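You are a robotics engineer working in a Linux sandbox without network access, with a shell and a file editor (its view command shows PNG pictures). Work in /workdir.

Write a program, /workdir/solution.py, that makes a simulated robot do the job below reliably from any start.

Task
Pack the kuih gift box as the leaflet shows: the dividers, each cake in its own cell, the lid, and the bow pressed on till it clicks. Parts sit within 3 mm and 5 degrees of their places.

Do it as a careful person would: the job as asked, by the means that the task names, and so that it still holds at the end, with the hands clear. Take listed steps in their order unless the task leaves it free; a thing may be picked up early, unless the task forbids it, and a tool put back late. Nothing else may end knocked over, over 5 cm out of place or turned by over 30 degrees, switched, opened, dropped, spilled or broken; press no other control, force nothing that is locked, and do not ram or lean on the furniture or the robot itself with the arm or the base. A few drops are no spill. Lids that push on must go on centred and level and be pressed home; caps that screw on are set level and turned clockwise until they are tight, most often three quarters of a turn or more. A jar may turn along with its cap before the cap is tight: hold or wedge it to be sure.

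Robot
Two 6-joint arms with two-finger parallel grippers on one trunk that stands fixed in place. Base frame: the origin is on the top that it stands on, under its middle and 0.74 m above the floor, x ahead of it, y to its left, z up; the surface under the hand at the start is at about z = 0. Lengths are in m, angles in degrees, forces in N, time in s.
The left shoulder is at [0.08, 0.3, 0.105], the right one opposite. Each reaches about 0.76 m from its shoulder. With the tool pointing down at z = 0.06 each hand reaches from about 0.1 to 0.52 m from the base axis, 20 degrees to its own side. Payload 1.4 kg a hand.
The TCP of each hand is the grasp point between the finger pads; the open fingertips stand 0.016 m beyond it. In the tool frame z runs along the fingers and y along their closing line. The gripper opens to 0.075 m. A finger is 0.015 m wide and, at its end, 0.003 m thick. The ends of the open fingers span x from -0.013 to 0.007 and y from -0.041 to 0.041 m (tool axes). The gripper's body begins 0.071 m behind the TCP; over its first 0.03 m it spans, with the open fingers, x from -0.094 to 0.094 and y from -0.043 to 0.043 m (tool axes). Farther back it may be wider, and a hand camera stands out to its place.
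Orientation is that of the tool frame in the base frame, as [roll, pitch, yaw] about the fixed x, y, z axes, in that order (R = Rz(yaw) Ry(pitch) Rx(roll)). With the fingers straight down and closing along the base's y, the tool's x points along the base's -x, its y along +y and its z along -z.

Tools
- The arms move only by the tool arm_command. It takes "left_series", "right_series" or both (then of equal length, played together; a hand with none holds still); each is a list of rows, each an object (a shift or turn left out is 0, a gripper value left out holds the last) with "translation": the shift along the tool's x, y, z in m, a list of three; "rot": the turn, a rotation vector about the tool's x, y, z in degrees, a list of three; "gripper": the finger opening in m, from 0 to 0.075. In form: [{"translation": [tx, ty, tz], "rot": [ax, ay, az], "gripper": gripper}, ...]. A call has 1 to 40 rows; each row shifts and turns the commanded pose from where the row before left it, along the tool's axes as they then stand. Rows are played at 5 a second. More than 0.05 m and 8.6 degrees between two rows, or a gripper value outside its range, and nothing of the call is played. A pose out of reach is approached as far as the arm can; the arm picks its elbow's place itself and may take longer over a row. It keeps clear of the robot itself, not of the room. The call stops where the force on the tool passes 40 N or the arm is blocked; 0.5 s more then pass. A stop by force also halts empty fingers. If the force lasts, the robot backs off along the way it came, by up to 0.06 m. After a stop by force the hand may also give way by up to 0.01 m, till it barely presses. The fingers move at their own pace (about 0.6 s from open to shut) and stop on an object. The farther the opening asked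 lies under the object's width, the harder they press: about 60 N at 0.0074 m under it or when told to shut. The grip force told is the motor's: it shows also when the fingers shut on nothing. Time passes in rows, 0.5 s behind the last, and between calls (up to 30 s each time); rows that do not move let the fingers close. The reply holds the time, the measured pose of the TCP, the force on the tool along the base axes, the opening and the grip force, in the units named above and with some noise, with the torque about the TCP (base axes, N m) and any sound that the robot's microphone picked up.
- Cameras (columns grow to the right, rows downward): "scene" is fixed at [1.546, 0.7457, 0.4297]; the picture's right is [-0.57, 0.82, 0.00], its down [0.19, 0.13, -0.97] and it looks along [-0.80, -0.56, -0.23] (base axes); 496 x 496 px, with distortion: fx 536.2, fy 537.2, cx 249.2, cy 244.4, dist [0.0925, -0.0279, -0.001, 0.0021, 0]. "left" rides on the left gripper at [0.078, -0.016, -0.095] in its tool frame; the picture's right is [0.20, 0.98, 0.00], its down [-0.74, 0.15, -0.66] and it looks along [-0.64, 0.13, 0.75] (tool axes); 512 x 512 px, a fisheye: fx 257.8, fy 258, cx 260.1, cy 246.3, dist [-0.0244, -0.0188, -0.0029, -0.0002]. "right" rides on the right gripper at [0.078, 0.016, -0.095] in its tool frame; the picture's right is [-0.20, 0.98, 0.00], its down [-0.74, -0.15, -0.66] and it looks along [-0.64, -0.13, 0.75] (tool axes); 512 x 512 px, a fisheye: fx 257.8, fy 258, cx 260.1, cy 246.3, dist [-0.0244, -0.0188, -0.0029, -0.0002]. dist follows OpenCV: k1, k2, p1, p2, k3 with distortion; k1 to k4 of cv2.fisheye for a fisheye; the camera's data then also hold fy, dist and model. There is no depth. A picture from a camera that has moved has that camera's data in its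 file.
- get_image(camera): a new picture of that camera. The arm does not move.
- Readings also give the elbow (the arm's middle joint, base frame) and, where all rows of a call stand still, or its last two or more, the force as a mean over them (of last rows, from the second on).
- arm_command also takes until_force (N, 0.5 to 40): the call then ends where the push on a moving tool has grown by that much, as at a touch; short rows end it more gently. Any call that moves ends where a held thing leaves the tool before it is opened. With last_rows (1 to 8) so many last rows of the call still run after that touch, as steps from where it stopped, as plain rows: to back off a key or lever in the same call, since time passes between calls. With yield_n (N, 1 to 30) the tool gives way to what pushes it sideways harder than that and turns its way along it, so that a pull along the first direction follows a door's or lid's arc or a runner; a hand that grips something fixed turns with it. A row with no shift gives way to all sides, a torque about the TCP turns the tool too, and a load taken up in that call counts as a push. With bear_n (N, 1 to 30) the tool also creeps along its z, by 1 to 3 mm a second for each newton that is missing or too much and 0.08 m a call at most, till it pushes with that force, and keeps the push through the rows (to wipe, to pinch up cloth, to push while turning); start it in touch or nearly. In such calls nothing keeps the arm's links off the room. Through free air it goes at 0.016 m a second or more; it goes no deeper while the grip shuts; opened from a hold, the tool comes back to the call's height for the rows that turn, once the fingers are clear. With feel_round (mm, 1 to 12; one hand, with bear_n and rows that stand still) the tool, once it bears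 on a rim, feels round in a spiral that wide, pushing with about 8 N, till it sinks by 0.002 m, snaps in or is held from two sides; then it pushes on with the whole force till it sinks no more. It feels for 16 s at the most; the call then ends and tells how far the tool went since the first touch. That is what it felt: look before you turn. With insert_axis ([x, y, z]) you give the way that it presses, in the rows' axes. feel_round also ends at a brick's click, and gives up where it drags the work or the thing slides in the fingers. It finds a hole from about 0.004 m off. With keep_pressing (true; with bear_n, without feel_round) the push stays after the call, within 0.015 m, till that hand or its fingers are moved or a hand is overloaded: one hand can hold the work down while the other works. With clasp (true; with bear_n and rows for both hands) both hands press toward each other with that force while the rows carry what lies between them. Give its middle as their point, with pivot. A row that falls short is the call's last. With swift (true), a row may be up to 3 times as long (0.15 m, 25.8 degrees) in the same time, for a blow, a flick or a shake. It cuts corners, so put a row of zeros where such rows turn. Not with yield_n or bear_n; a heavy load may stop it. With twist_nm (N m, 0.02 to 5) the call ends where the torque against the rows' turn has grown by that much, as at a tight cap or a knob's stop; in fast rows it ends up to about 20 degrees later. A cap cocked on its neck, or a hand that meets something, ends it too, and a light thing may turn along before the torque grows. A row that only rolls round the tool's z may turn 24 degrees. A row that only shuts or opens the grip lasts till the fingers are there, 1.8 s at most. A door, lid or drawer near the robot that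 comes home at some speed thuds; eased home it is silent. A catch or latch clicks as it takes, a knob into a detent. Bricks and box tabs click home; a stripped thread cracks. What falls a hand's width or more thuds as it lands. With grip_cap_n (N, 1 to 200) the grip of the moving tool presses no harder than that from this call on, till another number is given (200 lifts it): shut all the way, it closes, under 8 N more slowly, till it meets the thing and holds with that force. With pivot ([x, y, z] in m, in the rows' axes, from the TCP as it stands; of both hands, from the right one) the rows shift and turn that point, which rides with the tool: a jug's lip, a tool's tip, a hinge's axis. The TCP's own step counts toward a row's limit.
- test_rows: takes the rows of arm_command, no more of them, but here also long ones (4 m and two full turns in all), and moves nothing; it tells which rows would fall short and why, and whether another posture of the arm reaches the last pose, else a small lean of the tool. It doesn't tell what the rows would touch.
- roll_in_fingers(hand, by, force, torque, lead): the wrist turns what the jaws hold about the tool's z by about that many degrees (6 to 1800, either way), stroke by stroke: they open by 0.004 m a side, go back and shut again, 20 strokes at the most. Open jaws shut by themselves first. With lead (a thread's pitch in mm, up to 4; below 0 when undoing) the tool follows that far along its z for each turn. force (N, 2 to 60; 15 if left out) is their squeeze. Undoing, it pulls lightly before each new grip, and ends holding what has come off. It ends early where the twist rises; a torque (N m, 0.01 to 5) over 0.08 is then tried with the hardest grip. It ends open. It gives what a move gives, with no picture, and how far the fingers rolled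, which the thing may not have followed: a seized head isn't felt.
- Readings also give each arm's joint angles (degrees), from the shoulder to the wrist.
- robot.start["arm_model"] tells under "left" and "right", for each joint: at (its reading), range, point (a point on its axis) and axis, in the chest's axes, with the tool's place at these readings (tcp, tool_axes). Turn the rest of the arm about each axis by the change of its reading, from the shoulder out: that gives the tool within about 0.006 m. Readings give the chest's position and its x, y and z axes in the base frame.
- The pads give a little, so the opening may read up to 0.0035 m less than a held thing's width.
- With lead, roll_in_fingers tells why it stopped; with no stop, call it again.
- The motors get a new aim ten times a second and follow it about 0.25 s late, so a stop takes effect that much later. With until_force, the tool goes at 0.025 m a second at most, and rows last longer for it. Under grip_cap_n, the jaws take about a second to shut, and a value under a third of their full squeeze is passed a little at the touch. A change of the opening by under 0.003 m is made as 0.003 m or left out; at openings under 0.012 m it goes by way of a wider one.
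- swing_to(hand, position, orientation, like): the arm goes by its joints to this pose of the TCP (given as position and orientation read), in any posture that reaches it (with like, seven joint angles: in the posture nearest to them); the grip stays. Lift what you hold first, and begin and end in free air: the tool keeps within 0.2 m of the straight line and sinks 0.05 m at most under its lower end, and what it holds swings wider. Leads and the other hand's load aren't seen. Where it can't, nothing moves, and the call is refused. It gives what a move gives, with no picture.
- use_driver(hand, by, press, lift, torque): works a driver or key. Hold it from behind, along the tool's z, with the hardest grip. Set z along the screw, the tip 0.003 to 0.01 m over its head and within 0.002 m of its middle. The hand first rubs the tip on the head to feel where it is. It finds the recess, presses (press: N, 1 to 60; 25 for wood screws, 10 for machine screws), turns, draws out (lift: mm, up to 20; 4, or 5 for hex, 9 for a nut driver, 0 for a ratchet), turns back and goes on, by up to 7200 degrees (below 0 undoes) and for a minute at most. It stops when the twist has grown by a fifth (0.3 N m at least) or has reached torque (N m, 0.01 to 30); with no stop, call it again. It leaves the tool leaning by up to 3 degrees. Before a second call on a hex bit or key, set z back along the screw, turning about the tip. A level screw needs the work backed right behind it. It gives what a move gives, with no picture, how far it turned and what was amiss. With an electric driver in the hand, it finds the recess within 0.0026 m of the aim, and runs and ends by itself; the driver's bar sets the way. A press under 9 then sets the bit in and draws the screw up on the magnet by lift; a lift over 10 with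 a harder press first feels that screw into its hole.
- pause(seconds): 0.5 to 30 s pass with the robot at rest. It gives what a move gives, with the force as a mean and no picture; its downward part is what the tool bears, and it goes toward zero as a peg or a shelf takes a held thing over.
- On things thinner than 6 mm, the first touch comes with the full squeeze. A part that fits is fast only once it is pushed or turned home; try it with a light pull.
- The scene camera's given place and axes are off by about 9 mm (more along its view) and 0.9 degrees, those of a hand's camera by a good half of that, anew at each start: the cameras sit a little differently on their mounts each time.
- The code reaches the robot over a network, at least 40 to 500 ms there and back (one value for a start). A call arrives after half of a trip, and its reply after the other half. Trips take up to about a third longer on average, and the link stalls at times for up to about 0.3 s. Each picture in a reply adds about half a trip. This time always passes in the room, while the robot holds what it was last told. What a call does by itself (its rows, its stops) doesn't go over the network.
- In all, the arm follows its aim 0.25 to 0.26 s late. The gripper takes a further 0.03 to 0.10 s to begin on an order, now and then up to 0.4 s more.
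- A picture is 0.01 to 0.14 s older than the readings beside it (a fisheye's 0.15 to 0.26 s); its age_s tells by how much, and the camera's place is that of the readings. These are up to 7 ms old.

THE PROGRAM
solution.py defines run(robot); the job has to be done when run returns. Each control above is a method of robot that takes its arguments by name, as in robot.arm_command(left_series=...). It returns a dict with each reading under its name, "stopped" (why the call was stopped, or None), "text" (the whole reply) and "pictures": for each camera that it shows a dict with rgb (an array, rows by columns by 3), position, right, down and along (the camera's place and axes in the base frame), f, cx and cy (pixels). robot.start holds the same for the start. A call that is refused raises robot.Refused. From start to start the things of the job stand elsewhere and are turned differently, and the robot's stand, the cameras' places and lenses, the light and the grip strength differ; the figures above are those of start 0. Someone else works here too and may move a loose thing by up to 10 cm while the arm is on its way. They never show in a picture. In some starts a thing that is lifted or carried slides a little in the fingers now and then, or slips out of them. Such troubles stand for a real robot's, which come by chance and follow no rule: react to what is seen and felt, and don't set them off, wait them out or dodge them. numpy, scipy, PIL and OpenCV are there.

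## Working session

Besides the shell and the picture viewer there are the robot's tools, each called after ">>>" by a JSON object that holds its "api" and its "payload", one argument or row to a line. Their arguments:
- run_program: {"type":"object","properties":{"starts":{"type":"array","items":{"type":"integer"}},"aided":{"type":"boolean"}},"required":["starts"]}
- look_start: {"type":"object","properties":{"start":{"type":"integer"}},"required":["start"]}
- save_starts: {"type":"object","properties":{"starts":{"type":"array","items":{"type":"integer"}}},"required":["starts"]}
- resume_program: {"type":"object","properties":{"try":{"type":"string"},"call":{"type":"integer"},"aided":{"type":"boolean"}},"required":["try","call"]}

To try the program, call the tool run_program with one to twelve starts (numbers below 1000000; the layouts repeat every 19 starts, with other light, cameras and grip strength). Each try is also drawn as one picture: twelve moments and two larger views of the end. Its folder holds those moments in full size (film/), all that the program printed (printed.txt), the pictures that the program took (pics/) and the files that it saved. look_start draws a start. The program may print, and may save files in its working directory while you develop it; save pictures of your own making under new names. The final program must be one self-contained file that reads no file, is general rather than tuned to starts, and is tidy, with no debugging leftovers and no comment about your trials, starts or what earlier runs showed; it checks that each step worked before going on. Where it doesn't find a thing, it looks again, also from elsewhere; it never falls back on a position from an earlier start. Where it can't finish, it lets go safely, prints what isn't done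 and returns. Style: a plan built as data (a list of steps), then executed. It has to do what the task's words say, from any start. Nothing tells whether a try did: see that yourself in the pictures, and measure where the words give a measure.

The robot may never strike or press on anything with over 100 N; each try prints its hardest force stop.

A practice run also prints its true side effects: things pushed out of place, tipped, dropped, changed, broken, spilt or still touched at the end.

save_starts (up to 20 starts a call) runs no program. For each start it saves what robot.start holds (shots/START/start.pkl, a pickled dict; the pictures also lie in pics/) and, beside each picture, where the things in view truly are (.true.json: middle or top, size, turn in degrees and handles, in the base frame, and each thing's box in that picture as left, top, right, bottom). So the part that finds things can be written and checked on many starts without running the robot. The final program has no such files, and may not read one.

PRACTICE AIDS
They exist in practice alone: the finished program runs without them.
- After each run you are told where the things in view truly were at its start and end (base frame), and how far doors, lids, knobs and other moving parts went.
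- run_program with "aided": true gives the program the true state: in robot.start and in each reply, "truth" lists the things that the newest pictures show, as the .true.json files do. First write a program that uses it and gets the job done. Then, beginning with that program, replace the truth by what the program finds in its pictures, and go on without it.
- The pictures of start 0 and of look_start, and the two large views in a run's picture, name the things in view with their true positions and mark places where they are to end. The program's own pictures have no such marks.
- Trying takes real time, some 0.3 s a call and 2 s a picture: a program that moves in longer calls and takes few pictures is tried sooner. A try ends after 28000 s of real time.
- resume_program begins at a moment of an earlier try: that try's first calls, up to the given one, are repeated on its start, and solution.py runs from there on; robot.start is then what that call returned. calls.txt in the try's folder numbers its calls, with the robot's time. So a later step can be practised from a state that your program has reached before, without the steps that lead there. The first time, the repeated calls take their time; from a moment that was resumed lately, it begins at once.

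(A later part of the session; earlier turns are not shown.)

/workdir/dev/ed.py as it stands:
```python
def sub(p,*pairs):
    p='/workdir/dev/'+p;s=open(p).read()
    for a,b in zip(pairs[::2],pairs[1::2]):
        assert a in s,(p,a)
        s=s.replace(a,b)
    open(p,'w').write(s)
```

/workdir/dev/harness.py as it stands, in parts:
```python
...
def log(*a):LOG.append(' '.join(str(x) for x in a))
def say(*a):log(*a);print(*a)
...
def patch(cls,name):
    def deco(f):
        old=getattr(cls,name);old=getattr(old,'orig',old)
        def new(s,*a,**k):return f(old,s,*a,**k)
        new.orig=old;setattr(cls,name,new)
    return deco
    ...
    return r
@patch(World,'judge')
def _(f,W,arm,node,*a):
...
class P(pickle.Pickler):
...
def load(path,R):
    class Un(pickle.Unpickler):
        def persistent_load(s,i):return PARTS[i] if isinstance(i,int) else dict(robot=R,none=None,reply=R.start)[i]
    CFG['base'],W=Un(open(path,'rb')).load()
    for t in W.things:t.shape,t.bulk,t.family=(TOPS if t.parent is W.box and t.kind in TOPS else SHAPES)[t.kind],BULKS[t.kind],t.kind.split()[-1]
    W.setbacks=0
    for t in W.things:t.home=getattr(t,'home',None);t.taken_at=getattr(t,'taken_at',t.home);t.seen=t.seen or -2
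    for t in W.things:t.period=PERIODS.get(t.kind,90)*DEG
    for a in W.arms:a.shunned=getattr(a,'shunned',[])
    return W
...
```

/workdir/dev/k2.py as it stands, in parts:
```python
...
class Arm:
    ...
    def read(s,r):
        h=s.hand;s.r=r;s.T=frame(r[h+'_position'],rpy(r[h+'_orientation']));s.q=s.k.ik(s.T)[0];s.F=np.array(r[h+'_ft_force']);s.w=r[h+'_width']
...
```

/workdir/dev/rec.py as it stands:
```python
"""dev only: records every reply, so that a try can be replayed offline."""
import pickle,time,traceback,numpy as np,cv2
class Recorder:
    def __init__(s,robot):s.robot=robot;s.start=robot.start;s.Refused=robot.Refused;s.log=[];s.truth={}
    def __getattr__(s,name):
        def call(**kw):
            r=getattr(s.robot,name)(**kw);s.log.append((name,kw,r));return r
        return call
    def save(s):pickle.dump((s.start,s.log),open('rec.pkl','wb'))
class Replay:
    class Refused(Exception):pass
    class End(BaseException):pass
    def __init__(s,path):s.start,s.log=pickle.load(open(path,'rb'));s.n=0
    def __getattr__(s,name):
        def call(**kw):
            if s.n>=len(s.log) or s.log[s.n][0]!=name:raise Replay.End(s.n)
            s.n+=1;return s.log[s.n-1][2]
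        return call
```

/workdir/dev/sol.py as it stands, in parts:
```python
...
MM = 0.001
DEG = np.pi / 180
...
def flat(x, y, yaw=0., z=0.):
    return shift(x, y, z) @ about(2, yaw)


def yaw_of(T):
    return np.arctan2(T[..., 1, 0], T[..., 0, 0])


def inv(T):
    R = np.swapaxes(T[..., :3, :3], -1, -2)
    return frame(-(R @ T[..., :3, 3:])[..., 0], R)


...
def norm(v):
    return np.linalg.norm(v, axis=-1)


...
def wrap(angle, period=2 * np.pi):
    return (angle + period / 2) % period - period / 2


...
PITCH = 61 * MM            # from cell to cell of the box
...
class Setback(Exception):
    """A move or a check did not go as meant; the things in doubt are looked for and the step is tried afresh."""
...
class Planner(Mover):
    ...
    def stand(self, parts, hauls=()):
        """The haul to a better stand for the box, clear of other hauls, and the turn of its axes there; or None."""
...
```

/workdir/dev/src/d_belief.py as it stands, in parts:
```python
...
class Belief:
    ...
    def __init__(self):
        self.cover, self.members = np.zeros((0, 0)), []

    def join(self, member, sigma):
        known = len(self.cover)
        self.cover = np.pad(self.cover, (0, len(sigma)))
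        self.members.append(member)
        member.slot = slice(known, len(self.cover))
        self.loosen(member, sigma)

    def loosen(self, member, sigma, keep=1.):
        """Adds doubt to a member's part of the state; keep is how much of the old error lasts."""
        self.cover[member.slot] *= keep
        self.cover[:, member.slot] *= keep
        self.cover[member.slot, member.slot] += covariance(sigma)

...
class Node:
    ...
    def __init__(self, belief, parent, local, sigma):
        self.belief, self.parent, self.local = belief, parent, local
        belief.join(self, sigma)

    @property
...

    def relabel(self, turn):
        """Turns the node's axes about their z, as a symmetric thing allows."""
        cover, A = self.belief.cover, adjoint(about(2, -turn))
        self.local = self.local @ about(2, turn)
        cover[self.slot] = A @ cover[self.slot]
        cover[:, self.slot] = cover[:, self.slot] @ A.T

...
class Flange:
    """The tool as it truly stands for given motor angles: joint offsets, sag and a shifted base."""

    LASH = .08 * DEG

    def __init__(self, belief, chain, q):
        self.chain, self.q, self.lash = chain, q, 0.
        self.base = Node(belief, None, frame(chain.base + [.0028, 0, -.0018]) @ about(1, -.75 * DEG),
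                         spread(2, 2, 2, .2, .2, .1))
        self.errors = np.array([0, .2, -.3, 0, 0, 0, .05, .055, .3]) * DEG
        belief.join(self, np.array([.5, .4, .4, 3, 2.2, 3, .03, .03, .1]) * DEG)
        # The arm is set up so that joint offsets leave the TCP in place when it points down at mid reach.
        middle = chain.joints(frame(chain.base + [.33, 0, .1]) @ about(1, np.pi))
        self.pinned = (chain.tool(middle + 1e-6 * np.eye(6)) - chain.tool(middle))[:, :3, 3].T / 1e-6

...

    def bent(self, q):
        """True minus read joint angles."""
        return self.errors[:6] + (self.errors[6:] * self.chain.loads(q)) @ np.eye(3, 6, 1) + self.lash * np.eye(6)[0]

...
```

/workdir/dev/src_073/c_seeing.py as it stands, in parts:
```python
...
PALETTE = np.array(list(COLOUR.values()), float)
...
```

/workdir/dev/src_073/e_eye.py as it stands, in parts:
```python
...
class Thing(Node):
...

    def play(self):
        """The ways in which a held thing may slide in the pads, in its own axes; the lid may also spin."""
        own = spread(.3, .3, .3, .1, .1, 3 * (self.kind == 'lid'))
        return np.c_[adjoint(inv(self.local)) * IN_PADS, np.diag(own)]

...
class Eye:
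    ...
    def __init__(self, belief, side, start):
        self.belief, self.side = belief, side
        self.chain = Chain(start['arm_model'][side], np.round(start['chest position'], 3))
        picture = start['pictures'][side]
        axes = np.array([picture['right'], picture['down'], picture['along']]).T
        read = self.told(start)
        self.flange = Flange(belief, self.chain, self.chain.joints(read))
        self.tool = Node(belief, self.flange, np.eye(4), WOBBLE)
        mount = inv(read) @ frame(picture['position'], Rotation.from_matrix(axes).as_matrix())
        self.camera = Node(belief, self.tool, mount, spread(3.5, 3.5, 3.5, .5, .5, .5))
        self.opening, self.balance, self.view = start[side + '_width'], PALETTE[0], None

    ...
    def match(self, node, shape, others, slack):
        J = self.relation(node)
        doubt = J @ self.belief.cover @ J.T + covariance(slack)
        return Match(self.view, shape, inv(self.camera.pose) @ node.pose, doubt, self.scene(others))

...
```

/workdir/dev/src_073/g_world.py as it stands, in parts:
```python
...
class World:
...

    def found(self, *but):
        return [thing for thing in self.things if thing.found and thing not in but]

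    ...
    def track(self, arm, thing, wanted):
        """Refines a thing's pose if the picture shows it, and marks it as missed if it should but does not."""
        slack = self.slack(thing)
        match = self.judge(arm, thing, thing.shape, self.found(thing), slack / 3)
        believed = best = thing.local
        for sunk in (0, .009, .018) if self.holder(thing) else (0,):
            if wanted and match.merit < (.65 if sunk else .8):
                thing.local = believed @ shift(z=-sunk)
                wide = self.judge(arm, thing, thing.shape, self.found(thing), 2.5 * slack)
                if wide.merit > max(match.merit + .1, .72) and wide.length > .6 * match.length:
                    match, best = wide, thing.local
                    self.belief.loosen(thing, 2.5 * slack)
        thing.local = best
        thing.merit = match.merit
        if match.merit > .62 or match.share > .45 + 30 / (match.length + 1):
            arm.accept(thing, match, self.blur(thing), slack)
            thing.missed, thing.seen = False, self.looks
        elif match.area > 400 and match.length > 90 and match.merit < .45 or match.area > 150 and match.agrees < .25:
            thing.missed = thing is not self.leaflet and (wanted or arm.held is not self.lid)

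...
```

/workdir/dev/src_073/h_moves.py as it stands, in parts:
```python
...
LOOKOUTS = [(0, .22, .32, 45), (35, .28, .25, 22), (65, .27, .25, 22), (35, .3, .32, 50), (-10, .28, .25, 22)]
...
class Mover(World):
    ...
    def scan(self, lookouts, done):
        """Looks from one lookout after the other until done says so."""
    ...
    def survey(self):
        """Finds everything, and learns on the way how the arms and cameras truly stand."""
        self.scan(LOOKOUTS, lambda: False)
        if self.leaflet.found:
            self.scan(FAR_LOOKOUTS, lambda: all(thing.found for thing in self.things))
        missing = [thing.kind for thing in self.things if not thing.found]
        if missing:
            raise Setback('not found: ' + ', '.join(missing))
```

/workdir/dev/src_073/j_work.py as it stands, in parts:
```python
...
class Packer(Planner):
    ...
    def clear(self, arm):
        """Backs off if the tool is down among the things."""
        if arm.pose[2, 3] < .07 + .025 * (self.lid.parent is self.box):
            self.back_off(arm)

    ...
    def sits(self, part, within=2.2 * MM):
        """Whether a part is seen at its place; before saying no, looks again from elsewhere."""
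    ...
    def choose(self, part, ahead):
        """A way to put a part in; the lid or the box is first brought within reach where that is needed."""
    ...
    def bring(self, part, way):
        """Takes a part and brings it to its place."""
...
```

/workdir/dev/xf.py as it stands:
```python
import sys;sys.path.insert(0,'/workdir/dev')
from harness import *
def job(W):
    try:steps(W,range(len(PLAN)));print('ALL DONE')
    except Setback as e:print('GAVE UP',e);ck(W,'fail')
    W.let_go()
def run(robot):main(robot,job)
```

```bash
cd /workdir/dev; python3 - <<'EOF'
from ed import sub
sub('src/d_belief.py',
'''        self.cover, self.members = np.zeros((0, 0)), []

    def join(self, member, sigma):
        known = len(self.cover)
        self.cover = np.pad(self.cover, (0, len(sigma)))
        self.members.append(member)
        member.slot = slice(known, len(self.cover))
        self.loosen(member, sigma)
''','''        self.cover, self.members = np.zeros((0, 0)), {}

    def join(self, member, sigma):
        known = len(self.cover)
        self.cover = np.pad(self.cover, (0, len(sigma)))
        self.members[member], member.slot = sigma, slice(known, len(self.cover))
        self.loosen(member, sigma)

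    def forget(self):
        """Doubts everything again as at the start."""
        for member, sigma in self.members.items():
            member.forget()
            self.loosen(member, sigma, keep=0)
''',
'''        self.belief, self.parent, self.local = belief, parent, local
        belief.join(self, sigma)
''','''        self.belief, self.parent, self.local, self.first = belief, parent, local, (parent, local)
        belief.join(self, sigma)
''',
'''    def relabel(self, turn):''','''    def forget(self):
        self.parent, self.local = self.first

    def relabel(self, turn):''',
'''    LASH = .08 * DEG
''','''    LASH = .08 * DEG
    USUAL = np.array([0, .2, -.3, 0, 0, 0, .05, .055, .3]) * DEG     # six joint offsets, and three sags a N m
''',
'''        self.chain, self.q, self.lash = chain, q, 0.''','''        self.chain, self.q, self.lash, self.errors = chain, q, 0., self.USUAL''',
'''        self.errors = np.array([0, .2, -.3, 0, 0, 0, .05, .055, .3]) * DEG
''','',
'[.5, .4, .4, 3, 2.2, 3, .03, .03, .1]','[.5, .4, .4, 2.8, 1.8, 2.6, .03, .03, .1]',
'''    def bent(self, q):''','''    def forget(self):
        """The wrist's offsets are the large ones: what was learnt of them stays as the first guess."""
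        self.errors = np.r_[self.USUAL[:3], self.errors[3:6], self.USUAL[6:]]

    def bent(self, q):''')
sub('src/e_eye.py','''    def play(self):''','''    def forget(self):
        super().forget()
        self.found = self.missed = False

    def play(self):''',
'''self.opening, self.balance, self.view = start[side + '_width'], PALETTE[0], None''',
'''self.opening, self.balance, self.view, self.merits = start[side + '_width'], PALETTE[0], None, []''')
sub('src/g_world.py','''        thing.merit = match.merit
''','''        thing.merit = match.merit
        arm.merits += [match.merit] * (match.length > 90)
''',
'''    def found(self, *but):''','''    def forget(self):
        self.belief.forget()
        self.bare[:] = False
        for arm in self.arms:
            arm.merits.clear()

    def found(self, *but):''')
sub('src/h_moves.py','''        """Finds everything, and learns on the way how the arms and cameras truly stand."""
        self.scan(LOOKOUTS, lambda: False)
''','''        """Finds everything, and learns on the way how the arms and cameras truly stand.

        Where the pictures do not agree well with one another, it begins again from the better guess at the wrists.
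        """
        for enough in (.81, .78, .74, .7):
            self.forget()
            self.scan(LOOKOUTS, lambda: False)
            if min(np.mean(arm.merits or [0]) for arm in self.arms) > enough:
                break
        else:
            raise Setback('the pictures do not agree')
''')
EOF
python3 build.py; grep -n "length" src/c_seeing.py | tail -3; grep -h "SITS\|SCORE" ../runs/074_start105/log.txt | tail -42;  grep -n "def sits" -A32 src/j_work.py
```

```text
174:        ends = np.cumsum(np.minimum(lengths, 300))
264:        self.share = self.crisp = self.length = 0.
285:        self.crisp, self.length = outline.crispness(guess @ twist(self.offset)), len(miss) * outline.gap
SITS yellow divider True [-0.  -0.2  1.1] 0.5 0.0
SITS yellow divider True [-0.  -0.1  0.5] 0.7 -0.2
SITS white divider True [-0.   0.3  1. ] 0.4 0.1
SITS white divider True [0.  0.2 0.1] 0.5 0.0
SITS yellow cake True [-0.5 -0.6 -0.1] 0.1 0.1
SITS pink cake True [-0.7  0.3  0.1] 0.1 0.1
SITS blue cake True [-1.2 -0.   0.1] 0.1 -0.1
SITS red cake True [-1.   0.5 -0.1] 0.1 -15.2
SITS green cake True [ 1.2 -0.4 -0.1] 0.1 -0.2
SITS green cake True [ 0.1 -0.6 -0. ] 0.1 -0.2
SITS blue cake True [ 0.2 -0.5 -0.1] 0.1 -0.2
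SITS pink cake True [ 0.5  0.4 -0. ] 0.0 -0.1
SITS yellow cake True [ 0.3 -1.4  0. ] 0.1 0.1
SITS yellow cake True [-0.7 -1.2  0.4] 0.1 0.1
SITS pink cake True [-1.   0.   0.5] 0.0 -0.0
SITS blue cake True [-1.   0.6  0.3] 0.1 -0.2
SITS red cake True [-0.6  0.5 -0.2] 0.1 -15.2
SITS green cake True [ 1.3 -0.6  0. ] 0.0 -0.0
SITS green cake True [ 0.2 -0.6  0. ] 0.1 -0.1
SITS blue cake True [ 0.3 -0.4 -0.1] 0.1 -0.0
SITS pink cake True [0.5 0.2 0.1] 0.0 -0.1
SITS yellow cake True [ 0.3 -1.4  0. ] 0.0 0.0
SITS lid True [-0.6 -1.  -0.9] 0.6 0.3
SITS bow True [-0.5 -0.1  0.9] 0.5 -30.3
SITS bow True [-0.1 -0.3  0.4] 0.5 -30.3
SCORE 15 parts, worst yc 2.8 mm, wd 1 deg | 0.3 0.3 0.3 0.3 2.8 1.9 0.5 1.5 1.4 1.2 1.8 1.9 1.0 1.4 1.4
233:    def sits(self, part, within=2.2 * MM):
234-        """Whether a part is seen at its place; before saying no, looks again from elsewhere."""
235-        thing = self.packed.get(part)
236-        if thing is None or thing.parent is not self.box:
237-            return False
238-        for again in (False, True):
239-            if again or thing.seen != self.looks or part.family == 'divider':
240-                self.inspect(thing)
241-            if part.family == 'divider':
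242-                ends = apply(inv(self.box.pose @ part.place) @ thing.pose, brick((-.085, .085), [0], [HEIGHT]))
243-                if (abs(ends[:, 1:] - [0, HEIGHT]) < 3.5 * MM).all():
244-                    thing.put(self.box, self.box.pose @ part.place, SNUG)
245-                    return True
246-            elif not self.astray(thing, self.seat(thing, part.place), within, 3.5 * DEG):
247-                if thing is self.lid:
248-                    thing.put(self.box, flat(*thing.pose[:2, 3], yaw_of(thing.pose), LID_SEAT), 3 * SNUG)
249-                return True
250-        return False
251-
252-    def choose(self, part, ahead):
253-        """A way to put a part in; the lid or the box is first brought within reach where that is needed."""
254-        way = self.way(part)
255-        if part.kind == 'lid' and self.lid.parent is None and not (way and way.cost < 1.5):
256-            self.draw_lid([part])
257-            way = self.way(part)
258-        if way is None:
259-            self.stage([part, *ahead])
260-            way = self.way(part)
261-        if way is None:
262-            raise Setback(f'there is no way to take the {part.kind} to its place', *self.spares(part))
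263-        return way
264-
265-    def bring(self, part, way):
```

```bash
cd /workdir/dev; sed -n 1,322p src/j_work.py
```

```text
# ---------------------------------------------------------------- the work

TRIES = 7
SET_DOWN = spread(1.5, 1.5, 1.5, 1, 1, 2)       # how far a thing may move as the fingers shut on it or let it go
ON_TABLE = spread(2, 2, .3, .1, .1, 1.5)


class Packer(Planner):
    """Does the steps of the plan, and checks each."""

    def confirm(self, arm, *things):
        """Makes sure by a picture that these things are there, and about where they were thought to be."""
        expected = [thing.pose for thing in things]
        self.look(arm, *things)
        for thing, pose in zip(things, expected):
            if thing.missed or thing.seen < self.looks - 1:
                raise Setback(f'the {thing.kind} is not seen', thing)
            if thing.parent is not arm.tool and self.astray(thing, pose, .012, 10 * DEG):
                raise Setback(f'the {thing.kind} is not where it was')

    @staticmethod
    def astray(thing, pose, *limits):
        """Whether a thing is farther from a pose than a distance or an angle, in all turns of its symmetry."""
        spin = yaw_of(inv(pose) @ thing.pose)
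        spin -= wrap(spin, thing.period) * (thing.period > 45 * DEG)
        return (apart(pose @ about(2, spin), thing.pose) > limits).any()

    def shift_tool(self, arm, *goals, stride=.01):
        if arm.line(*goals, stride=stride):
            raise Setback('the hand was stopped')

    def lower(self, arm, *goals, within=6 * MM, stride=.004):
        """Lowers a held part slowly, and makes sure that it has not come to rest on something."""
        self.shift_tool(arm, *goals, stride=stride)
        if (arm.pose - goals[-1])[2, 3] > within:
            raise Setback(f'the {arm.held.kind} is caught on its way down')

    def back_off(self, arm):
        """Lifts the tool clear: straight up, or backward too where the reach runs out."""
        upward = raised(arm.pose, .05)
        if arm.strain(arm.joints_for(upward)) < .6:
            self.shift_tool(arm, upward)
        else:
            self.shift_tool(arm, *[raised(arm.pose, *lift) for lift in PICK_LIFTS[1:]], stride=.008)

    def clear(self, arm):
        """Backs off if the tool is down among the things."""
        if arm.pose[2, 3] < .07 + .025 * (self.lid.parent is self.box):
            self.back_off(arm)

    @staticmethod
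    def grips(arm, hold):
        """Whether the shut fingers have a thing of the right width between them."""
        if hold.shut:
            return arm.opening < hold.width + 4 * MM and (arm.opening > hold.shut + MM or arm.squeeze > 2)
        return .35 * hold.width < arm.opening < hold.width + 4 * MM and arm.squeeze > 5

    def seize(self, arm, thing, grasp):
        """Brings the open fingers round a thing, looking on the way, and shuts them."""
        hold, gape = HOLDS[thing.kind], self.gape(thing)
        wide = hold.width + hold.spare
        self.go(self.use(arm), arm.joints_for(raised(thing.pose @ grasp, *PICK_LIFTS[-1])), grip=wide)
        if gape < wide:
            arm.grip(gape)
        self.confirm(arm, thing)
        self.shift_tool(arm, raised(thing.pose @ grasp, *PICK_LIFTS[1]))
        self.confirm(arm, thing)
        arm.settle(thing.pose @ grasp, MM * (1 + arm.strain(arm.q)))
        if hold.shut:
            arm.grip(hold.width + RUN_UP)
        arm.grip(hold.shut, hold.force)
        if not self.grips(arm, hold):
            arm.grip(gape)
            raise Setback(f'the grip on the {thing.kind} is amiss', thing)
        arm.held, thing.taken_at = thing, arm.pose
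        squared = untwist(inv(arm.pose) @ thing.pose @ grasp) * [1, 0, 1, 0, 1, 0]
        thing.put(arm.tool, arm.pose @ twist(squared) @ inv(grasp), np.zeros(6))
        self.belief.loosen(thing, .6 * thing.play())

    def release(self, arm, parent, spare=8 * MM):
        thing, arm.held = arm.held, None
        thing.put(parent, thing.pose, SET_DOWN)
        arm.grip(HOLDS[thing.kind].width + spare)

    def lay_flat(self, thing, doubt, parent=None):
        pose = thing.pose
        thing.put(parent, flat(*pose[:2, 3], yaw_of(pose), self.level(thing.kind, pose)), doubt)

    def slide(self, haul):
        """Takes the box by its wall, and leads it over the table."""
        arm = haul.arm
        self.seize(arm, self.box, haul.grasp)
        self.shift_tool(arm, *raised(haul.poses[1:], 1.5 * MM), haul.poses[-1], stride=.012)
        self.release(arm, None, 14 * MM)
        self.lay_flat(self.box, ON_TABLE)
        self.back_off(arm)
        self.confirm(arm, self.box)

    def tug(self, haul):
        """Takes a divider by its tip, swings the rack with it and draws it along its slot."""
        arm, divider, rack = haul.arm, haul.thing, self.rack
        self.seize(arm, divider, haul.grasp)
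        rack.home = rack.pose if rack.home is None else rack.home
        poses = haul.poses @ inv(haul.poses[0]) @ arm.pose
        arm.line(*poses[1:], stride=.006)
        arm.line(arm.pose)
        self.release(arm, None, 14 * MM)
        rack.local = divider.pose @ inv(haul.after[divider])
        self.lay_flat(rack, spread(6, 2, .3, .1, .1, 2))
        divider.put(rack, rack.pose @ haul.after[divider], IN_RACK * [3, 2, 1, 4, 1, 4])
        self.back_off(arm)
        self.confirm(arm, divider)

    def stroke(self, haul):
        """Draws the lid along with a fingertip that bears lightly on it."""
        arm, lid, grasp = self.use(haul.arm), self.lid, haul.grasp
        self.go(arm, arm.joints_for(raised(lid.pose @ grasp, *PICK_LIFTS[-1])), grip=haul.opening)
        self.confirm(arm, lid)
        self.shift_tool(arm, raised(lid.pose @ grasp, *PICK_LIFTS[1]))
        self.confirm(arm, lid)
        start = lid.pose
        arm.settle(raised(start @ grasp, 6 * MM), MM)
        self.shift_tool(arm, raised(start @ grasp, -10 * MM), stride=.004)
        if abs(arm.pose - start @ grasp)[2, 3] > 4.5 * MM:
            raise Setback('the fingertip has missed the lid', lid)
        touch = arm.pose
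        stopped = arm.line(*raised(haul.path[1:] @ inv(haul.path[0]) @ start @ grasp, -10 * MM), stride=.007)
        lid.put(None, frame((arm.pose - touch)[:3, 3] * [1, 1, 0]) @ start, ROUGH / 2)
        if stopped:
            raise Setback('the hand was stopped', lid)
        self.back_off(arm)
        self.inspect(lid)

    def stage(self, parts, hauls=()):
        """Slides the box to where these parts go in with ease, and out of the way of these hauls."""
        stand = self.stand(parts, hauls)
        if stand:
            drag, turn = stand
            if (apart(drag.path[0], drag.path[-1]) > (.008, 2 * DEG)).any():
                self.slide(drag)
            self.box.relabel(turn)

    def draw_dividers(self, parts):
        """Brings far dividers within reach; the box makes way if need be."""
        self.stage(parts, self.tugs(self.box))
        for _ in range(6):
            hauls = self.tugs()
            if not hauls:
                return
            self.tug(hauls[0])

    def draw_lid(self, parts):
        """Brings a far lid within reach, stroke by stroke; the box makes way if need be."""
        for _ in range(4):
            if self.lid_lack(self.lid.pose) < .02:
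                return
            haul, unhindered = self.lid_haul(), self.lid_haul(self.box)
            lack = self.lid_lack(haul.path[-1]) if haul else np.inf
            if unhindered and self.lid_lack(unhindered.path[-1]) < lack - .015:
                self.stage(parts, [unhindered])
                haul = self.lid_haul()
            if haul is None:
                return
            self.stroke(haul)

    def bearing(self, way, offset):
        """The tool pose that has the held part at its place, but for an offset in the place's axes."""
        return self.seat(way.thing, way.place) @ offset @ inv(way.thing.local)

    def seat(self, thing, place):
        """A place in the base frame; the bow's goes by the lid as it truly sits."""
        pose = self.box.pose @ place
        return frame(apply(self.lid.pose, [(0, 0, STUD_FOOT)])[0], pose[:3, :3]) if thing is self.bow else pose

    def set_cake(self, way):
        arm = way.arm
        self.shift_tool(arm, self.bearing(way, shift(z=.04)))
        self.confirm(arm, way.thing, self.box)
        self.lower(arm, self.bearing(way, shift(z=.038)), self.bearing(way, shift(z=.004)), stride=.008)
        arm.settle(self.bearing(way, shift(z=MM)), .7 * MM)
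        self.release(arm, self.box)
        self.lay_flat(way.thing, ON_TABLE, self.box)

    def slot_divider(self, way):
        """Dips the far end in behind the rim, leads it to the far wall and lowers the near end after it."""
        arm, ahead = way.arm, -np.sign(way.grasp[0, 0])

        def pose(height, along, dip):
            far_end = shift(ahead * LENGTH / 2)
            dipped = far_end @ about(1, ahead * dip * DEG) @ inv(far_end)
            return self.bearing(way, shift(ahead * along, 0, height - FLOOR) @ dipped)

        self.shift_tool(arm, pose(.05, -.009, 2), pose(.036, -.009, 4.5))
        for height in (.033, .032):
            self.confirm(arm, way.thing, self.box)
            arm.settle(pose(height, -.009, 4.5), MM, .12)
        heights = FLOOR + np.arange(0, .011, MM)
        q = arm.joints_for(np.array([pose(height, 0, 0) for height in heights]))
        low = heights[np.argmax(np.r_[self.room(arm, q, .011)[:-1] > MM, True])]
        self.shift_tool(arm, pose(.032, .002, 4.5), stride=.004)
        self.lower(arm, pose(.031, .003, 0), pose(.02, .003, 0))
        self.lower(arm, pose(low - 2 * MM, .002, 0), within=7 * MM)
        self.release(arm, self.box)
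        way.thing.put(self.box, self.box.pose @ way.place, IN_SLOTS)

    def press_on(self, way):
        """Lowers the lid or the bow onto its seat, centred and level; the lid is pressed home as it is held."""
        arm, under = way.arm, self.lid if way.thing is self.bow else self.box
        aside = self.dice.uniform(-1, 1, 2) * min(self.setbacks, 2) * .7 * MM
        self.shift_tool(arm, self.bearing(way, shift(z=.024)))
        for height in (.02, .017 if way.thing is self.bow else .019):
            self.confirm(arm, way.thing, under)
            arm.settle(self.bearing(way, shift(*aside, height)), .6 * MM, way.thing.shape.radius)
        self.lower(arm, self.bearing(way, shift(*aside, .004)))
        self.clicked = arm.press(15 if way.thing is self.lid else 2) and way.thing is self.bow
        self.release(arm, self.box, 12 * MM)
        self.belief.loosen(way.thing, ASKEW / 2)

    def click_bow(self):
        """Presses on the bow's top with the shut fingertips till it clicks."""
        top = lambda: apply(self.bow.pose, [(0, 0, self.bow.shape.high[2])])[0]
        arm, pose = self.poke(top())
        self.go(self.use(arm), arm.joints_for(raised(pose, .03)))
        arm.grip(0, 20)
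        self.confirm(arm, self.bow, self.lid)
        pose = frame(top() - (pose @ [.003, 0, .0145, 0])[:3], pose[:3, :3])
        arm.settle(raised(pose, .005))
        self.shift_tool(arm, pose)
        self.clicked = arm.press(37)
        self.back_off(arm)
        self.look(arm, self.bow, self.lid)

    def sits(self, part, within=2.2 * MM):
        """Whether a part is seen at its place; before saying no, looks again from elsewhere."""
        thing = self.packed.get(part)
        if thing is None or thing.parent is not self.box:
            return False
        for again in (False, True):
            if again or thing.seen != self.looks or part.family == 'divider':
                self.inspect(thing)
            if part.family == 'divider':
                ends = apply(inv(self.box.pose @ part.place) @ thing.pose, brick((-.085, .085), [0], [HEIGHT]))
                if (abs(ends[:, 1:] - [0, HEIGHT]) < 3.5 * MM).all():
                    thing.put(self.box, self.box.pose @ part.place, SNUG)
                    return True
            elif not self.astray(thing, self.seat(thing, part.place), within, 3.5 * DEG):
                if thing is self.lid:
                    thing.put(self.box, flat(*thing.pose[:2, 3], yaw_of(thing.pose), LID_SEAT), 3 * SNUG)
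                return True
        return False

    def choose(self, part, ahead):
        """A way to put a part in; the lid or the box is first brought within reach where that is needed."""
        way = self.way(part)
        if part.kind == 'lid' and self.lid.parent is None and not (way and way.cost < 1.5):
            self.draw_lid([part])
            way = self.way(part)
        if way is None:
            self.stage([part, *ahead])
            way = self.way(part)
        if way is None:
            raise Setback(f'there is no way to take the {part.kind} to its place', *self.spares(part))
        return way

    def bring(self, part, way):
        """Takes a part and brings it to its place."""
        arm, thing = way.arm, way.thing
        if arm.held is None:
            self.seize(arm, thing, way.grasp)
            self.packed[part] = thing
            self.back_off(arm)
            self.confirm(arm, thing)
        self.go(self.use(arm), arm.joints_for(self.bearing(way, shift(z=PUT_LIFTS[-1][0]))))
        self.confirm(arm, thing, self.lid if thing is self.bow else self.box)
        dict(divider=self.slot_divider, cake=self.set_cake, lid=self.press_on, bow=self.press_on)[part.family](way)
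        self.back_off(arm)
        self.look(arm, thing, *[self.box] * (not self.covered(self.box)))

    def pack(self, part, ahead):
        """Puts a part in its place, unless it is there, and checks it; those ahead count if the box must move."""
        within = dict(lid=3.5, bow=3.5).get(part.kind, 2.2) * MM
        if not self.sits(part, within):
            self.bring(part, self.choose(part, ahead))
            if not self.sits(part, within):
                raise Setback(f'the {part.kind} does not sit right')
        if part.kind == 'bow' and not self.clicked:
            self.click_bow()
            if not (self.clicked and self.sits(part, within)):
                raise Setback('the bow has not clicked home')

    def recover(self, doubted):
        """Gets the hands clear after a setback, and looks for what is in doubt."""
        for arm in self.arms:
            thing = arm.held
            if thing:
                arm.send(arm.aim[None].repeat(4, 0))
            if thing is self.box:
                self.release(arm, None, 14 * MM)
                self.lay_flat(thing, ON_TABLE)
            elif thing and not self.grips(arm, HOLDS[thing.kind]):
                arm.held, doubted = None, {thing, *doubted}
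                self.lay_flat(thing, ROUGH)
            self.clear(arm)
        for thing in doubted:
            arm = self.holder(thing)
            if arm:
                self.park(arm)
                if self.look(arm, thing):
                    continue
                self.put_back(arm)
            self.inspect(thing)

    def put_back(self, arm):
        """Returns a held part to where it was taken from."""
        thing = arm.held
        self.go(self.use(arm), arm.joints_for(raised(thing.taken_at, *PICK_LIFTS[-1])))
        self.shift_tool(arm, *[raised(thing.taken_at, *lift) for lift in PICK_LIFTS[1::-1]], stride=.004)
        self.release(arm, None)
        self.lay_flat(thing, 3 * ON_TABLE)
        self.back_off(arm)

    def persist(self, job, *details):
```

```bash
cd /workdir/dev; cat > acc.py <<'EOF'
"""acc.py RUN...: true against believed errors of the packed cakes."""
from harness import *
import glob
rows=[]
for run in sys.argv[1:]:
  for d in sorted(glob.glob(f'/workdir/runs/{run}_*')):
    if 'SCORE' not in open(d+'/log.txt').read():continue
    R=Replay(d+'/rec.pkl');W=load(d+'/ck_end.pkl',R)
    tr=[r['truth'] for n,k,r in R.log if r.get('truth')]
    last={}
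    # the score picture is not recorded: take the newest truth of each thing once the cakes are in
    tr=[t for t in tr if sum('cake' in x['name'] for x in t)==9 and any('gift box' in x['name'] for x in t)][-1]
    box=[t for t in tr if 'gift box' in t['name']][0];dv=[t for t in tr if 'divider' in t['name']]
    c=np.mean([box['centre'][:2]]*2+[np.mean([t['centre'][:2] for t in dv],0)]*4,0) if len(dv)==4 else np.array(box['centre'][:2])
    y0=yaw_of(W.box.pose);yaw=y0+np.mean([wrap(t['yaw']*DEG-y0,np.pi/2) for t in [box]*2+dv])
    B=flat(*c,yaw);out=[]
    for t in W.things:
        if t.family!='cake':continue
        cell=np.round(t.local[:2,3]/PITCH)*PITCH;P=np.array([(inv(B)@np.r_[x['centre'],1])[:2] for x in tr if 'cake' in x['name']])
        p=P[np.argmin(norm(P-cell))];out.append(np.r_[(p-cell)*1e3,(t.local[:2,3]-cell)*1e3,cell/PITCH,yaw])
    o=np.array(out);rows.append(o);Rz=B[:2,:2]
    print(d[14:],'true',norm(o[:,:2]),'mean(base)',Rz@o[:,:2].mean(0),'bel',Rz@o[:,2:4].mean(0),'res',Rz@(o[:,:2]-o[:,2:4]).mean(0),(o[:,:2]-o[:,2:4]).std(0),'box-div',1e3*(box['centre'][:2]-c))
o=np.concatenate(rows);np.set_printoptions(precision=2)
print('rms true',np.sqrt((o[:,:2]**2).mean(0)),'bel',np.sqrt((o[:,2:4]**2).mean(0)),'res',np.sqrt(((o[:,:2]-o[:,2:4])**2).mean(0)),'radial res',((o[:,:2]-o[:,2:4])*o[:,4:6]).sum(0)/abs(o[:,4:6]).sum(0))
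print(box)
EOF
git status 2>/dev/null | head -1; cp sol.py /tmp/sol_new.py; python3 - <<'EOF'
import re
s=open('harness.py').read()
if 'isinstance(W.belief.members,list)' not in s:
    s=s.replace("    W.setbacks=0\n","    W.setbacks=0\n    if isinstance(W.belief.members,list):W.belief.members=dict.fromkeys(W.belief.members)\n    for a in W.arms:a.merits=getattr(a,'merits',[])\n")
    open('harness.py','w').write(s)
EOF
python3 acc.py 064 065 071 072 074 2>&1 | tail -30
```

```text
065_start20 true [0.3 0.4 1.  0.5 1.1 0.7 0.4 2.2 0.5] mean(base) [-0.6 -0. ] bel [-0.5  0.1] res [-0.  -0.1] [0.5 0.4] box-div [-0.   0.3]
065_start21 true [  0.5 604.5   1.9   0.3   1.7   1.5 660.1 735.1 431.9] mean(base) [  42.2 -266.2] bel [-5.1  2.8] res [  47.3 -269. ] [244.5 200.8] box-div [-0.3  0.3]
065_start23 true [0.9 1.4 0.4 1.2 1.8 0.7 2.  1.4 1.7] mean(base) [-0.5  0.3] bel [-0.1  0.3] res [-0.4  0. ] [0.5 0.5] box-div [0.2 0.3]
065_start24 true [0.7 1.4 1.8 0.9 2.3 1.1 0.9 0.6 1. ] mean(base) [-0.7  0.1] bel [ 0. -0.] res [-0.7  0.1] [0.4 0.4] box-div [-0.3  0.3]
065_start25 true [0.5 0.8 0.4 0.5 0.7 1.4 0.9 0.5 0.4] mean(base) [-0.2  0.1] bel [-0.   0.3] res [-0.2 -0.2] [0.3 0.4] box-div [-0.3  0.3]
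065_start27 true [1.  1.1 1.3 0.8 1.8 0.1 1.3 1.1 1.7] mean(base) [-0.5  0.2] bel [-0.2  0.1] res [-0.3  0. ] [0.5 0.3] box-div [-0.2  0.5]
071_start28 true [0.8 0.7 1.1 1.3 0.9 1.3 2.  0.4 2.4] mean(base) [-0.9 -0.1] bel [-0.2  0.3] res [-0.7 -0.4] [0.3 0.3] box-div [0.  0.2]
071_start31 true [1.1 1.4 2.1 0.9 0.7 0.6 1.  1.9 1.4] mean(base) [-1.1 -0.2] bel [-0.4  0.1] res [-0.7 -0.3] [0.3 0.3] box-div [ 0.  -0.5]
071_start32 true [0.5 0.9 1.  0.6 1.1 1.1 1.  0.8 1.8] mean(base) [-0.4  0.7] bel [0.3 0.7] res [-0.7  0. ] [0.3 0.7] box-div [-0.5 -0.2]
071_start33 true [0.2 1.2 1.  2.1 1.2 1.3 1.9 1.3 1.2] mean(base) [-0.5  0.4] bel [0.1 0.4] res [-0.6 -0. ] [0.6 0.4] box-div [-0.2  0.2]
071_start36 true [1.  0.6 0.3 0.9 1.4 0.7 1.1 0.5 0.8] mean(base) [-0.2 -0.1] bel [ 0.1 -0.1] res [-0.2  0.1] [0.5 0.3] box-div [-0.2  0.5]
072_start22 true [0.5 0.8 0.9 0.3 0.7 0.7 0.7 1.1 1.5] mean(base) [-0.1  0.2] bel [0.  0.3] res [-0.1 -0.2] [0.3 0.3] box-div [-0.5  0.2]
072_start32 true [1.  1.2 1.2 1.4 1.3 0.4 1.  0.5 1.6] mean(base) [-0.5  0.5] bel [0.2 0.4] res [-0.7  0.1] [0.3 0.5] box-div [-0.5 -0.2]
072_start34 true [0.9 0.9 0.3 1.2 2.4 0.5 0.6 1.5 1.4] mean(base) [-0.3 -0.3] bel [ 0.1 -0.3] res [-0.5 -0. ] [0.6 0.4] box-div [-0.3 -0.2]
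072_start35 true [0.4 0.5 0.6 1.5 0.3 2.  1.7 0.7 0.9] mean(base) [-0.7  0.5] bel [-0.4  0.6] res [-0.3 -0.1] [0.4 0.3] box-div [-0.3  0.2]
072_start37 true [0.4 0.5 0.2 0.6 0.2 0.4 0.4 0.4 1.5] mean(base) [-0.2  0.2] bel [-0.1  0. ] res [-0.1  0.1] [0.3 0.3] box-div [-0.3  0.2]
072_start40 true [0.3 0.8 1.2 0.3 0.5 0.6 0.1 0.5 0.9] mean(base) [-0.1 -0.1] bel [ 0.1 -0. ] res [-0.2 -0.1] [0.3 0.3] box-div [0.  0.3]
074_start105 true [1.  0.4 2.  1.2 1.9 1.3 2.6 1.2 1.8] mean(base) [-0.4  0.8] bel [-0.   0.4] res [-0.4  0.4] [0.5 0.3] box-div [0. 0.]
rms true [73.53 63.46] bel [2.59 3.32] res [75.76 62.98] radial res [-120.18  -80.66]
{'name': 'gift box', 'centre': [0.435, 0.121, 0.019], 'size': [0.186, 0.186, 0.038], 'yaw': -81.0, 'tilt': 0, 'foot_top_z': [0.0, 0.038]}
```

```bash
cd /workdir/dev; cat > /tmp/h.py <<'EOF'
import glob,re,numpy as np
E=[];L=[];B=[]
for f in sorted(glob.glob('/workdir/runs/07[124]*/log.txt')):
    for l in open(f):
        m=re.match(r'SITS (.*) (True|False) \[(.*)\]',l)
        if m:
            v=np.array(m.group(3).split(),float)
            (E if 'cake' in l else L if 'lid' in l else B if 'bow' in l else []).append(np.linalg.norm(v))
print(np.histogram(E,[0,.5,1,1.5,1.8,2,2.2,3,99]));print(np.round(L,1),np.round(B,1))
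EOF
python3 /tmp/h.py; grep -h -B14 -A12 "SETBACK the bow is caught" ../runs/074_start105/log.txt | sed 's/  */ /g' | cut -c1-190
```

```text
(array([ 57, 104,  48,   7,   2,   3,   3,   2]), array([ 0. ,  0.5,  1. ,  1.5,  1.8,  2. ,  2.2,  3. , 99. ]))
[0.7 1.  2.7 1.2 1.6 1.4 2.1 2.  0.8 1.1 0.9 1.5] [0.8 0.5 3.1 0.9 1.  0.7 1.  0.4 0.7 0.6 1.8 0.6 0.7 0.4 0.6 0.4 0.5 0.1
 1.  0.4 1.  0.5]
 444 t764 r 5 p [432.4 113.6 99. ] lag [-0.6 0.6 -1.9] F [8.3 6.9 4.1] w44.3 g8.4 miss [0.1 0.1 4.7] 0.2
look 129 right bow:43,74/234/5134/79 lid:90,90/1550/5528/130 inhand [ 10.8 0.2 25.6 -122.1 -93.7 38.9]
 446 t766 r 3 p [432. 113.3 93.2] lag [0.2 0.7 0.3] F [2.9 3. 0.9] w44.6 g7.0 miss [-0.4 -0.1 2.5] 0.2
 447 t767 r 3 p [432. 113.4 91.8] lag [0. 0.7 1.7] F [3.4 3.6 0.9] w44.6 g7.3 miss [ 0.2 -0.5 1.1] 0.2
 448 t768 r 3 p [432.7 112.5 90.7] lag [0.6 0.4 2.8] F [2.7 2.7 1. ] w44.6 g7.1 miss [ 0.1 -0.6 0. ] 0.3
 449 t769 r 3 p [432.3 113.7 91.6] lag [0.1 1.1 1.5] F [-0.4 -0.2 -0.5] w44.6 g6.8 miss [ 0.8 -0.4 1. ] 0.1
 450 t771 r 3 p [433.2 113.6 92.4] lag [ 0.3 -0.5 -2.4] F [-4.1 -4.7 -1.6] w44.6 g7.3 miss [0.8 0.2 1.8] 0.4
look 130 right bow:43,81/232/5176/77 lid:87,88/1530/5652/123 inhand [ 10.8 0.2 25.5 -122.1 -93.7 38.9]
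 452 t772 r 3 p [433. 114.4 88. ] lag [-0.2 -1. -4.3] F [0.5 0.7 1.9] w44.6 g7.1 miss [0.5 1.1 0.6] 0.3
 453 t774 r 3 p [433.2 112.9 85.4] lag [ 0.6 -0.3 3.2] F [ 1.3 1.3 -0.6] w44.6 g6.9 miss [-0.2 0.5 -2.1] 0.2
 454 t775 r 3 p [431. 113.2 87.9] lag [0.3 0.7 3.3] F [-2.2 -2.8 -2. ] w44.6 g7.3 miss [-1.8 0.2 0.4] 0.3
 455 t776 r 3 p [432.7 114.5 90.8] lag [-0. -0.9 -1.9] F [ 0. 0.2 -0.2] w44.6 g7.4 miss [1.4 0.1 3.5] 0.3
 456 t778 r 3 p [433.5 112. 85.8] lag [0.8 0.1 4.3] F [4.6 4.9 1.3] w44.6 g7.3 miss [ 1.1 -1.3 -1.7] 0.4
 457 t780 r 6 p [434.1 114.5 82.1] lag [-2.8 0.3 -6.5] F [4.9 4.8 3.4] w44.6 g7.6 miss [1.7 1.1 7.9] 0.9
SETBACK the bow is caught on its way down
 458 t781 r 4 p [434.2 114.5 81.9] lag [-1.8 -0.7 -6.3] F [1.4 1.5 1.9] w44.6 g7.2 
 459 t783 r 8 p [433.9 115.5 133.6] lag [-0.1 -0.9 -4.5] F [-2. -3.1 -1.9] w44.6 g7.1 miss [0.4 0.4 1.7] 0.1
WAY bow right 0.3 tilt 35 at [ 1.4 5.7 27.1]
 460 t784 r 3 p [432.4 111.9 117.5] lag [1.8 0.2 5.9] F [6.7 6.8 2.5] w44.6 g7.8 miss [-0.9 -0.7 -3. ] 0.4
look 131 right bow:42,81/232/5261/70 lid:83,93/1460/4308/143 inhand [ 10.9 0.2 25.4 -122.1 -93.7 39. ]
 462 t787 r 5 p [431.9 113.5 94.8] lag [-0.5 0.9 2.8] F [2.7 2.8 0.2] w44.6 g7.0 miss [-0.7 0.4 0.1] 0.4
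look 132 right bow:40,83/234/5239/77 lid:90,91/1520/5334/126 inhand [ 10.9 0.2 25.4 -122. -93.6 39.1]
 464 t788 r 3 p [432.6 114.2 90.4] lag [ 0.4 -0.4 3. ] F [3. 2.6 1.9] w44.6 g7.3 miss [-0.4 0.8 -0.2] 0.1
 465 t790 r 3 p [431.5 114. 89.4] lag [1.3 0. 4. ] F [4.4 4.8 1.3] w44.6 g7.1 miss [-0.4 -0.5 -1.2] 0.4
 466 t791 r 3 p [432.6 112.9 89.6] lag [ 2.2 -0.6 3.9] F [-1.6 -1.6 -1.4] w44.6 g7.0 miss [-0.4 -0.6 -1.1] 0.3
 467 t792 r 3 p [434.2 114. 91.2] lag [ 1.4 -1.1 3.8] F [-0.9 -1. -1.2] w44.6 g7.6 miss [0.2 1.4 0.8] 0.5
 468 t794 r 3 p [433.2 114.6 93.2] lag [-0.7 -1. -5.2] F [-0.3 -0.6 0.1] w44.6 g7.2 miss [-0.1 1.3 2.8] 0.5
```

```bash
cd /workdir/dev; python3 - <<'EOF'
from ed import sub
sub('src/j_work.py','def sits(self, part, within=2.2 * MM):','def sits(self, part):',
'''        thing = self.packed.get(part)
        if thing is None or thing.parent is not self.box:''','''        thing, within = self.packed.get(part), (2 if part.family == 'cake' else 3.5) * MM
        if thing is None or thing.parent is not self.box:''',
'''        within = dict(lid=3.5, bow=3.5).get(part.kind, 2.2) * MM
        if not self.sits(part, within):
            self.bring(part, self.choose(part, ahead))
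            if not self.sits(part, within):''','''        if not self.sits(part):
            self.bring(part, self.choose(part, ahead))
            if not self.sits(part):''',
'self.clicked and self.sits(part, within)','self.clicked and self.sits(part)')
s=open('harness.py').read()
if "'forget'" not in s:
    s=s.replace("@patch(World,'judge')","""@patch(World,'forget')
def _(f,W):
    if W.looks:say('RESURVEY',[round(np.mean(a.merits or [0]),2) for a in W.arms],*[a.flange.errors[3:6]/DEG for a in W.arms])
    f(W)
@patch(World,'judge')""")
    open('harness.py','w').write(s)
EOF
grep -n "sits(" src/*.py; python3 build.py xf.py; python3 fp.py 073_start105 ../runs/074_start105/rec.pkl 9 | tail -1
```

```text
src/j_work.py:233:    def sits(self, part):
src/j_work.py:281:        if not self.sits(part):
src/j_work.py:283:            if not self.sits(part):
src/j_work.py:287:            if not (self.clicked and self.sits(part)):Traceback (most recent call last):
  File "/workdir/dev/fp.py", line 36, in <module>
    try:steps(W,range(len(PLAN)))
        ~~~~~^^^^^^^^^^^^^^^^^^^^
  File "/workdir/dev/harness.py", line 113, in steps
    for k in ks:ck(W,k);log('STEP',PLAN[k].title);W.persist(PLAN[k].job,*PLAN[k].details)
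                                                  ~~~~~~~~~^^^^^^^^^^^^^^^^^^^^^^^^^^^^^^
  File "/workdir/dev/sol.py", line 2194, in persist
    return job(self, *details)
  File "/workdir/dev/sol.py", line 1488, in survey
    self.scan(LOOKOUTS, lambda: False)
    ~~~~~~~~~^^^^^^^^^^^^^^^^^^^^^^^^^
  File "/workdir/dev/sol.py", line 1450, in scan
    self.look(arm)
    ~~~~~~~~~^^^^^
  File "/workdir/dev/fp.py", line 32, in look
    r=old(W,arm,*w)
  File "/workdir/dev/harness.py", line 16, in new
    def new(s,*a,**k):return f(old,s,*a,**k)
                             ~^^^^^^^^^^^^^^
  File "/workdir/dev/harness.py", line 21, in _
    r=f(W,arm,*wanted)
  File "/workdir/dev/sol.py", line 1169, in look
    self.track(arm, thing, thing in wanted)
    ~~~~~~~~~~^^^^^^^^^^^^^^^^^^^^^^^^^^^^^
  File "/workdir/dev/sol.py", line 1226, in track
    arm.merits += [match.merit] * (match.length > 90)
                  ~~~~~~~~~~~~~~^~~~~~~~~~~~~~~~~~~~~
TypeError: can't multiply sequence by non-int of type 'numpy.bool'
```

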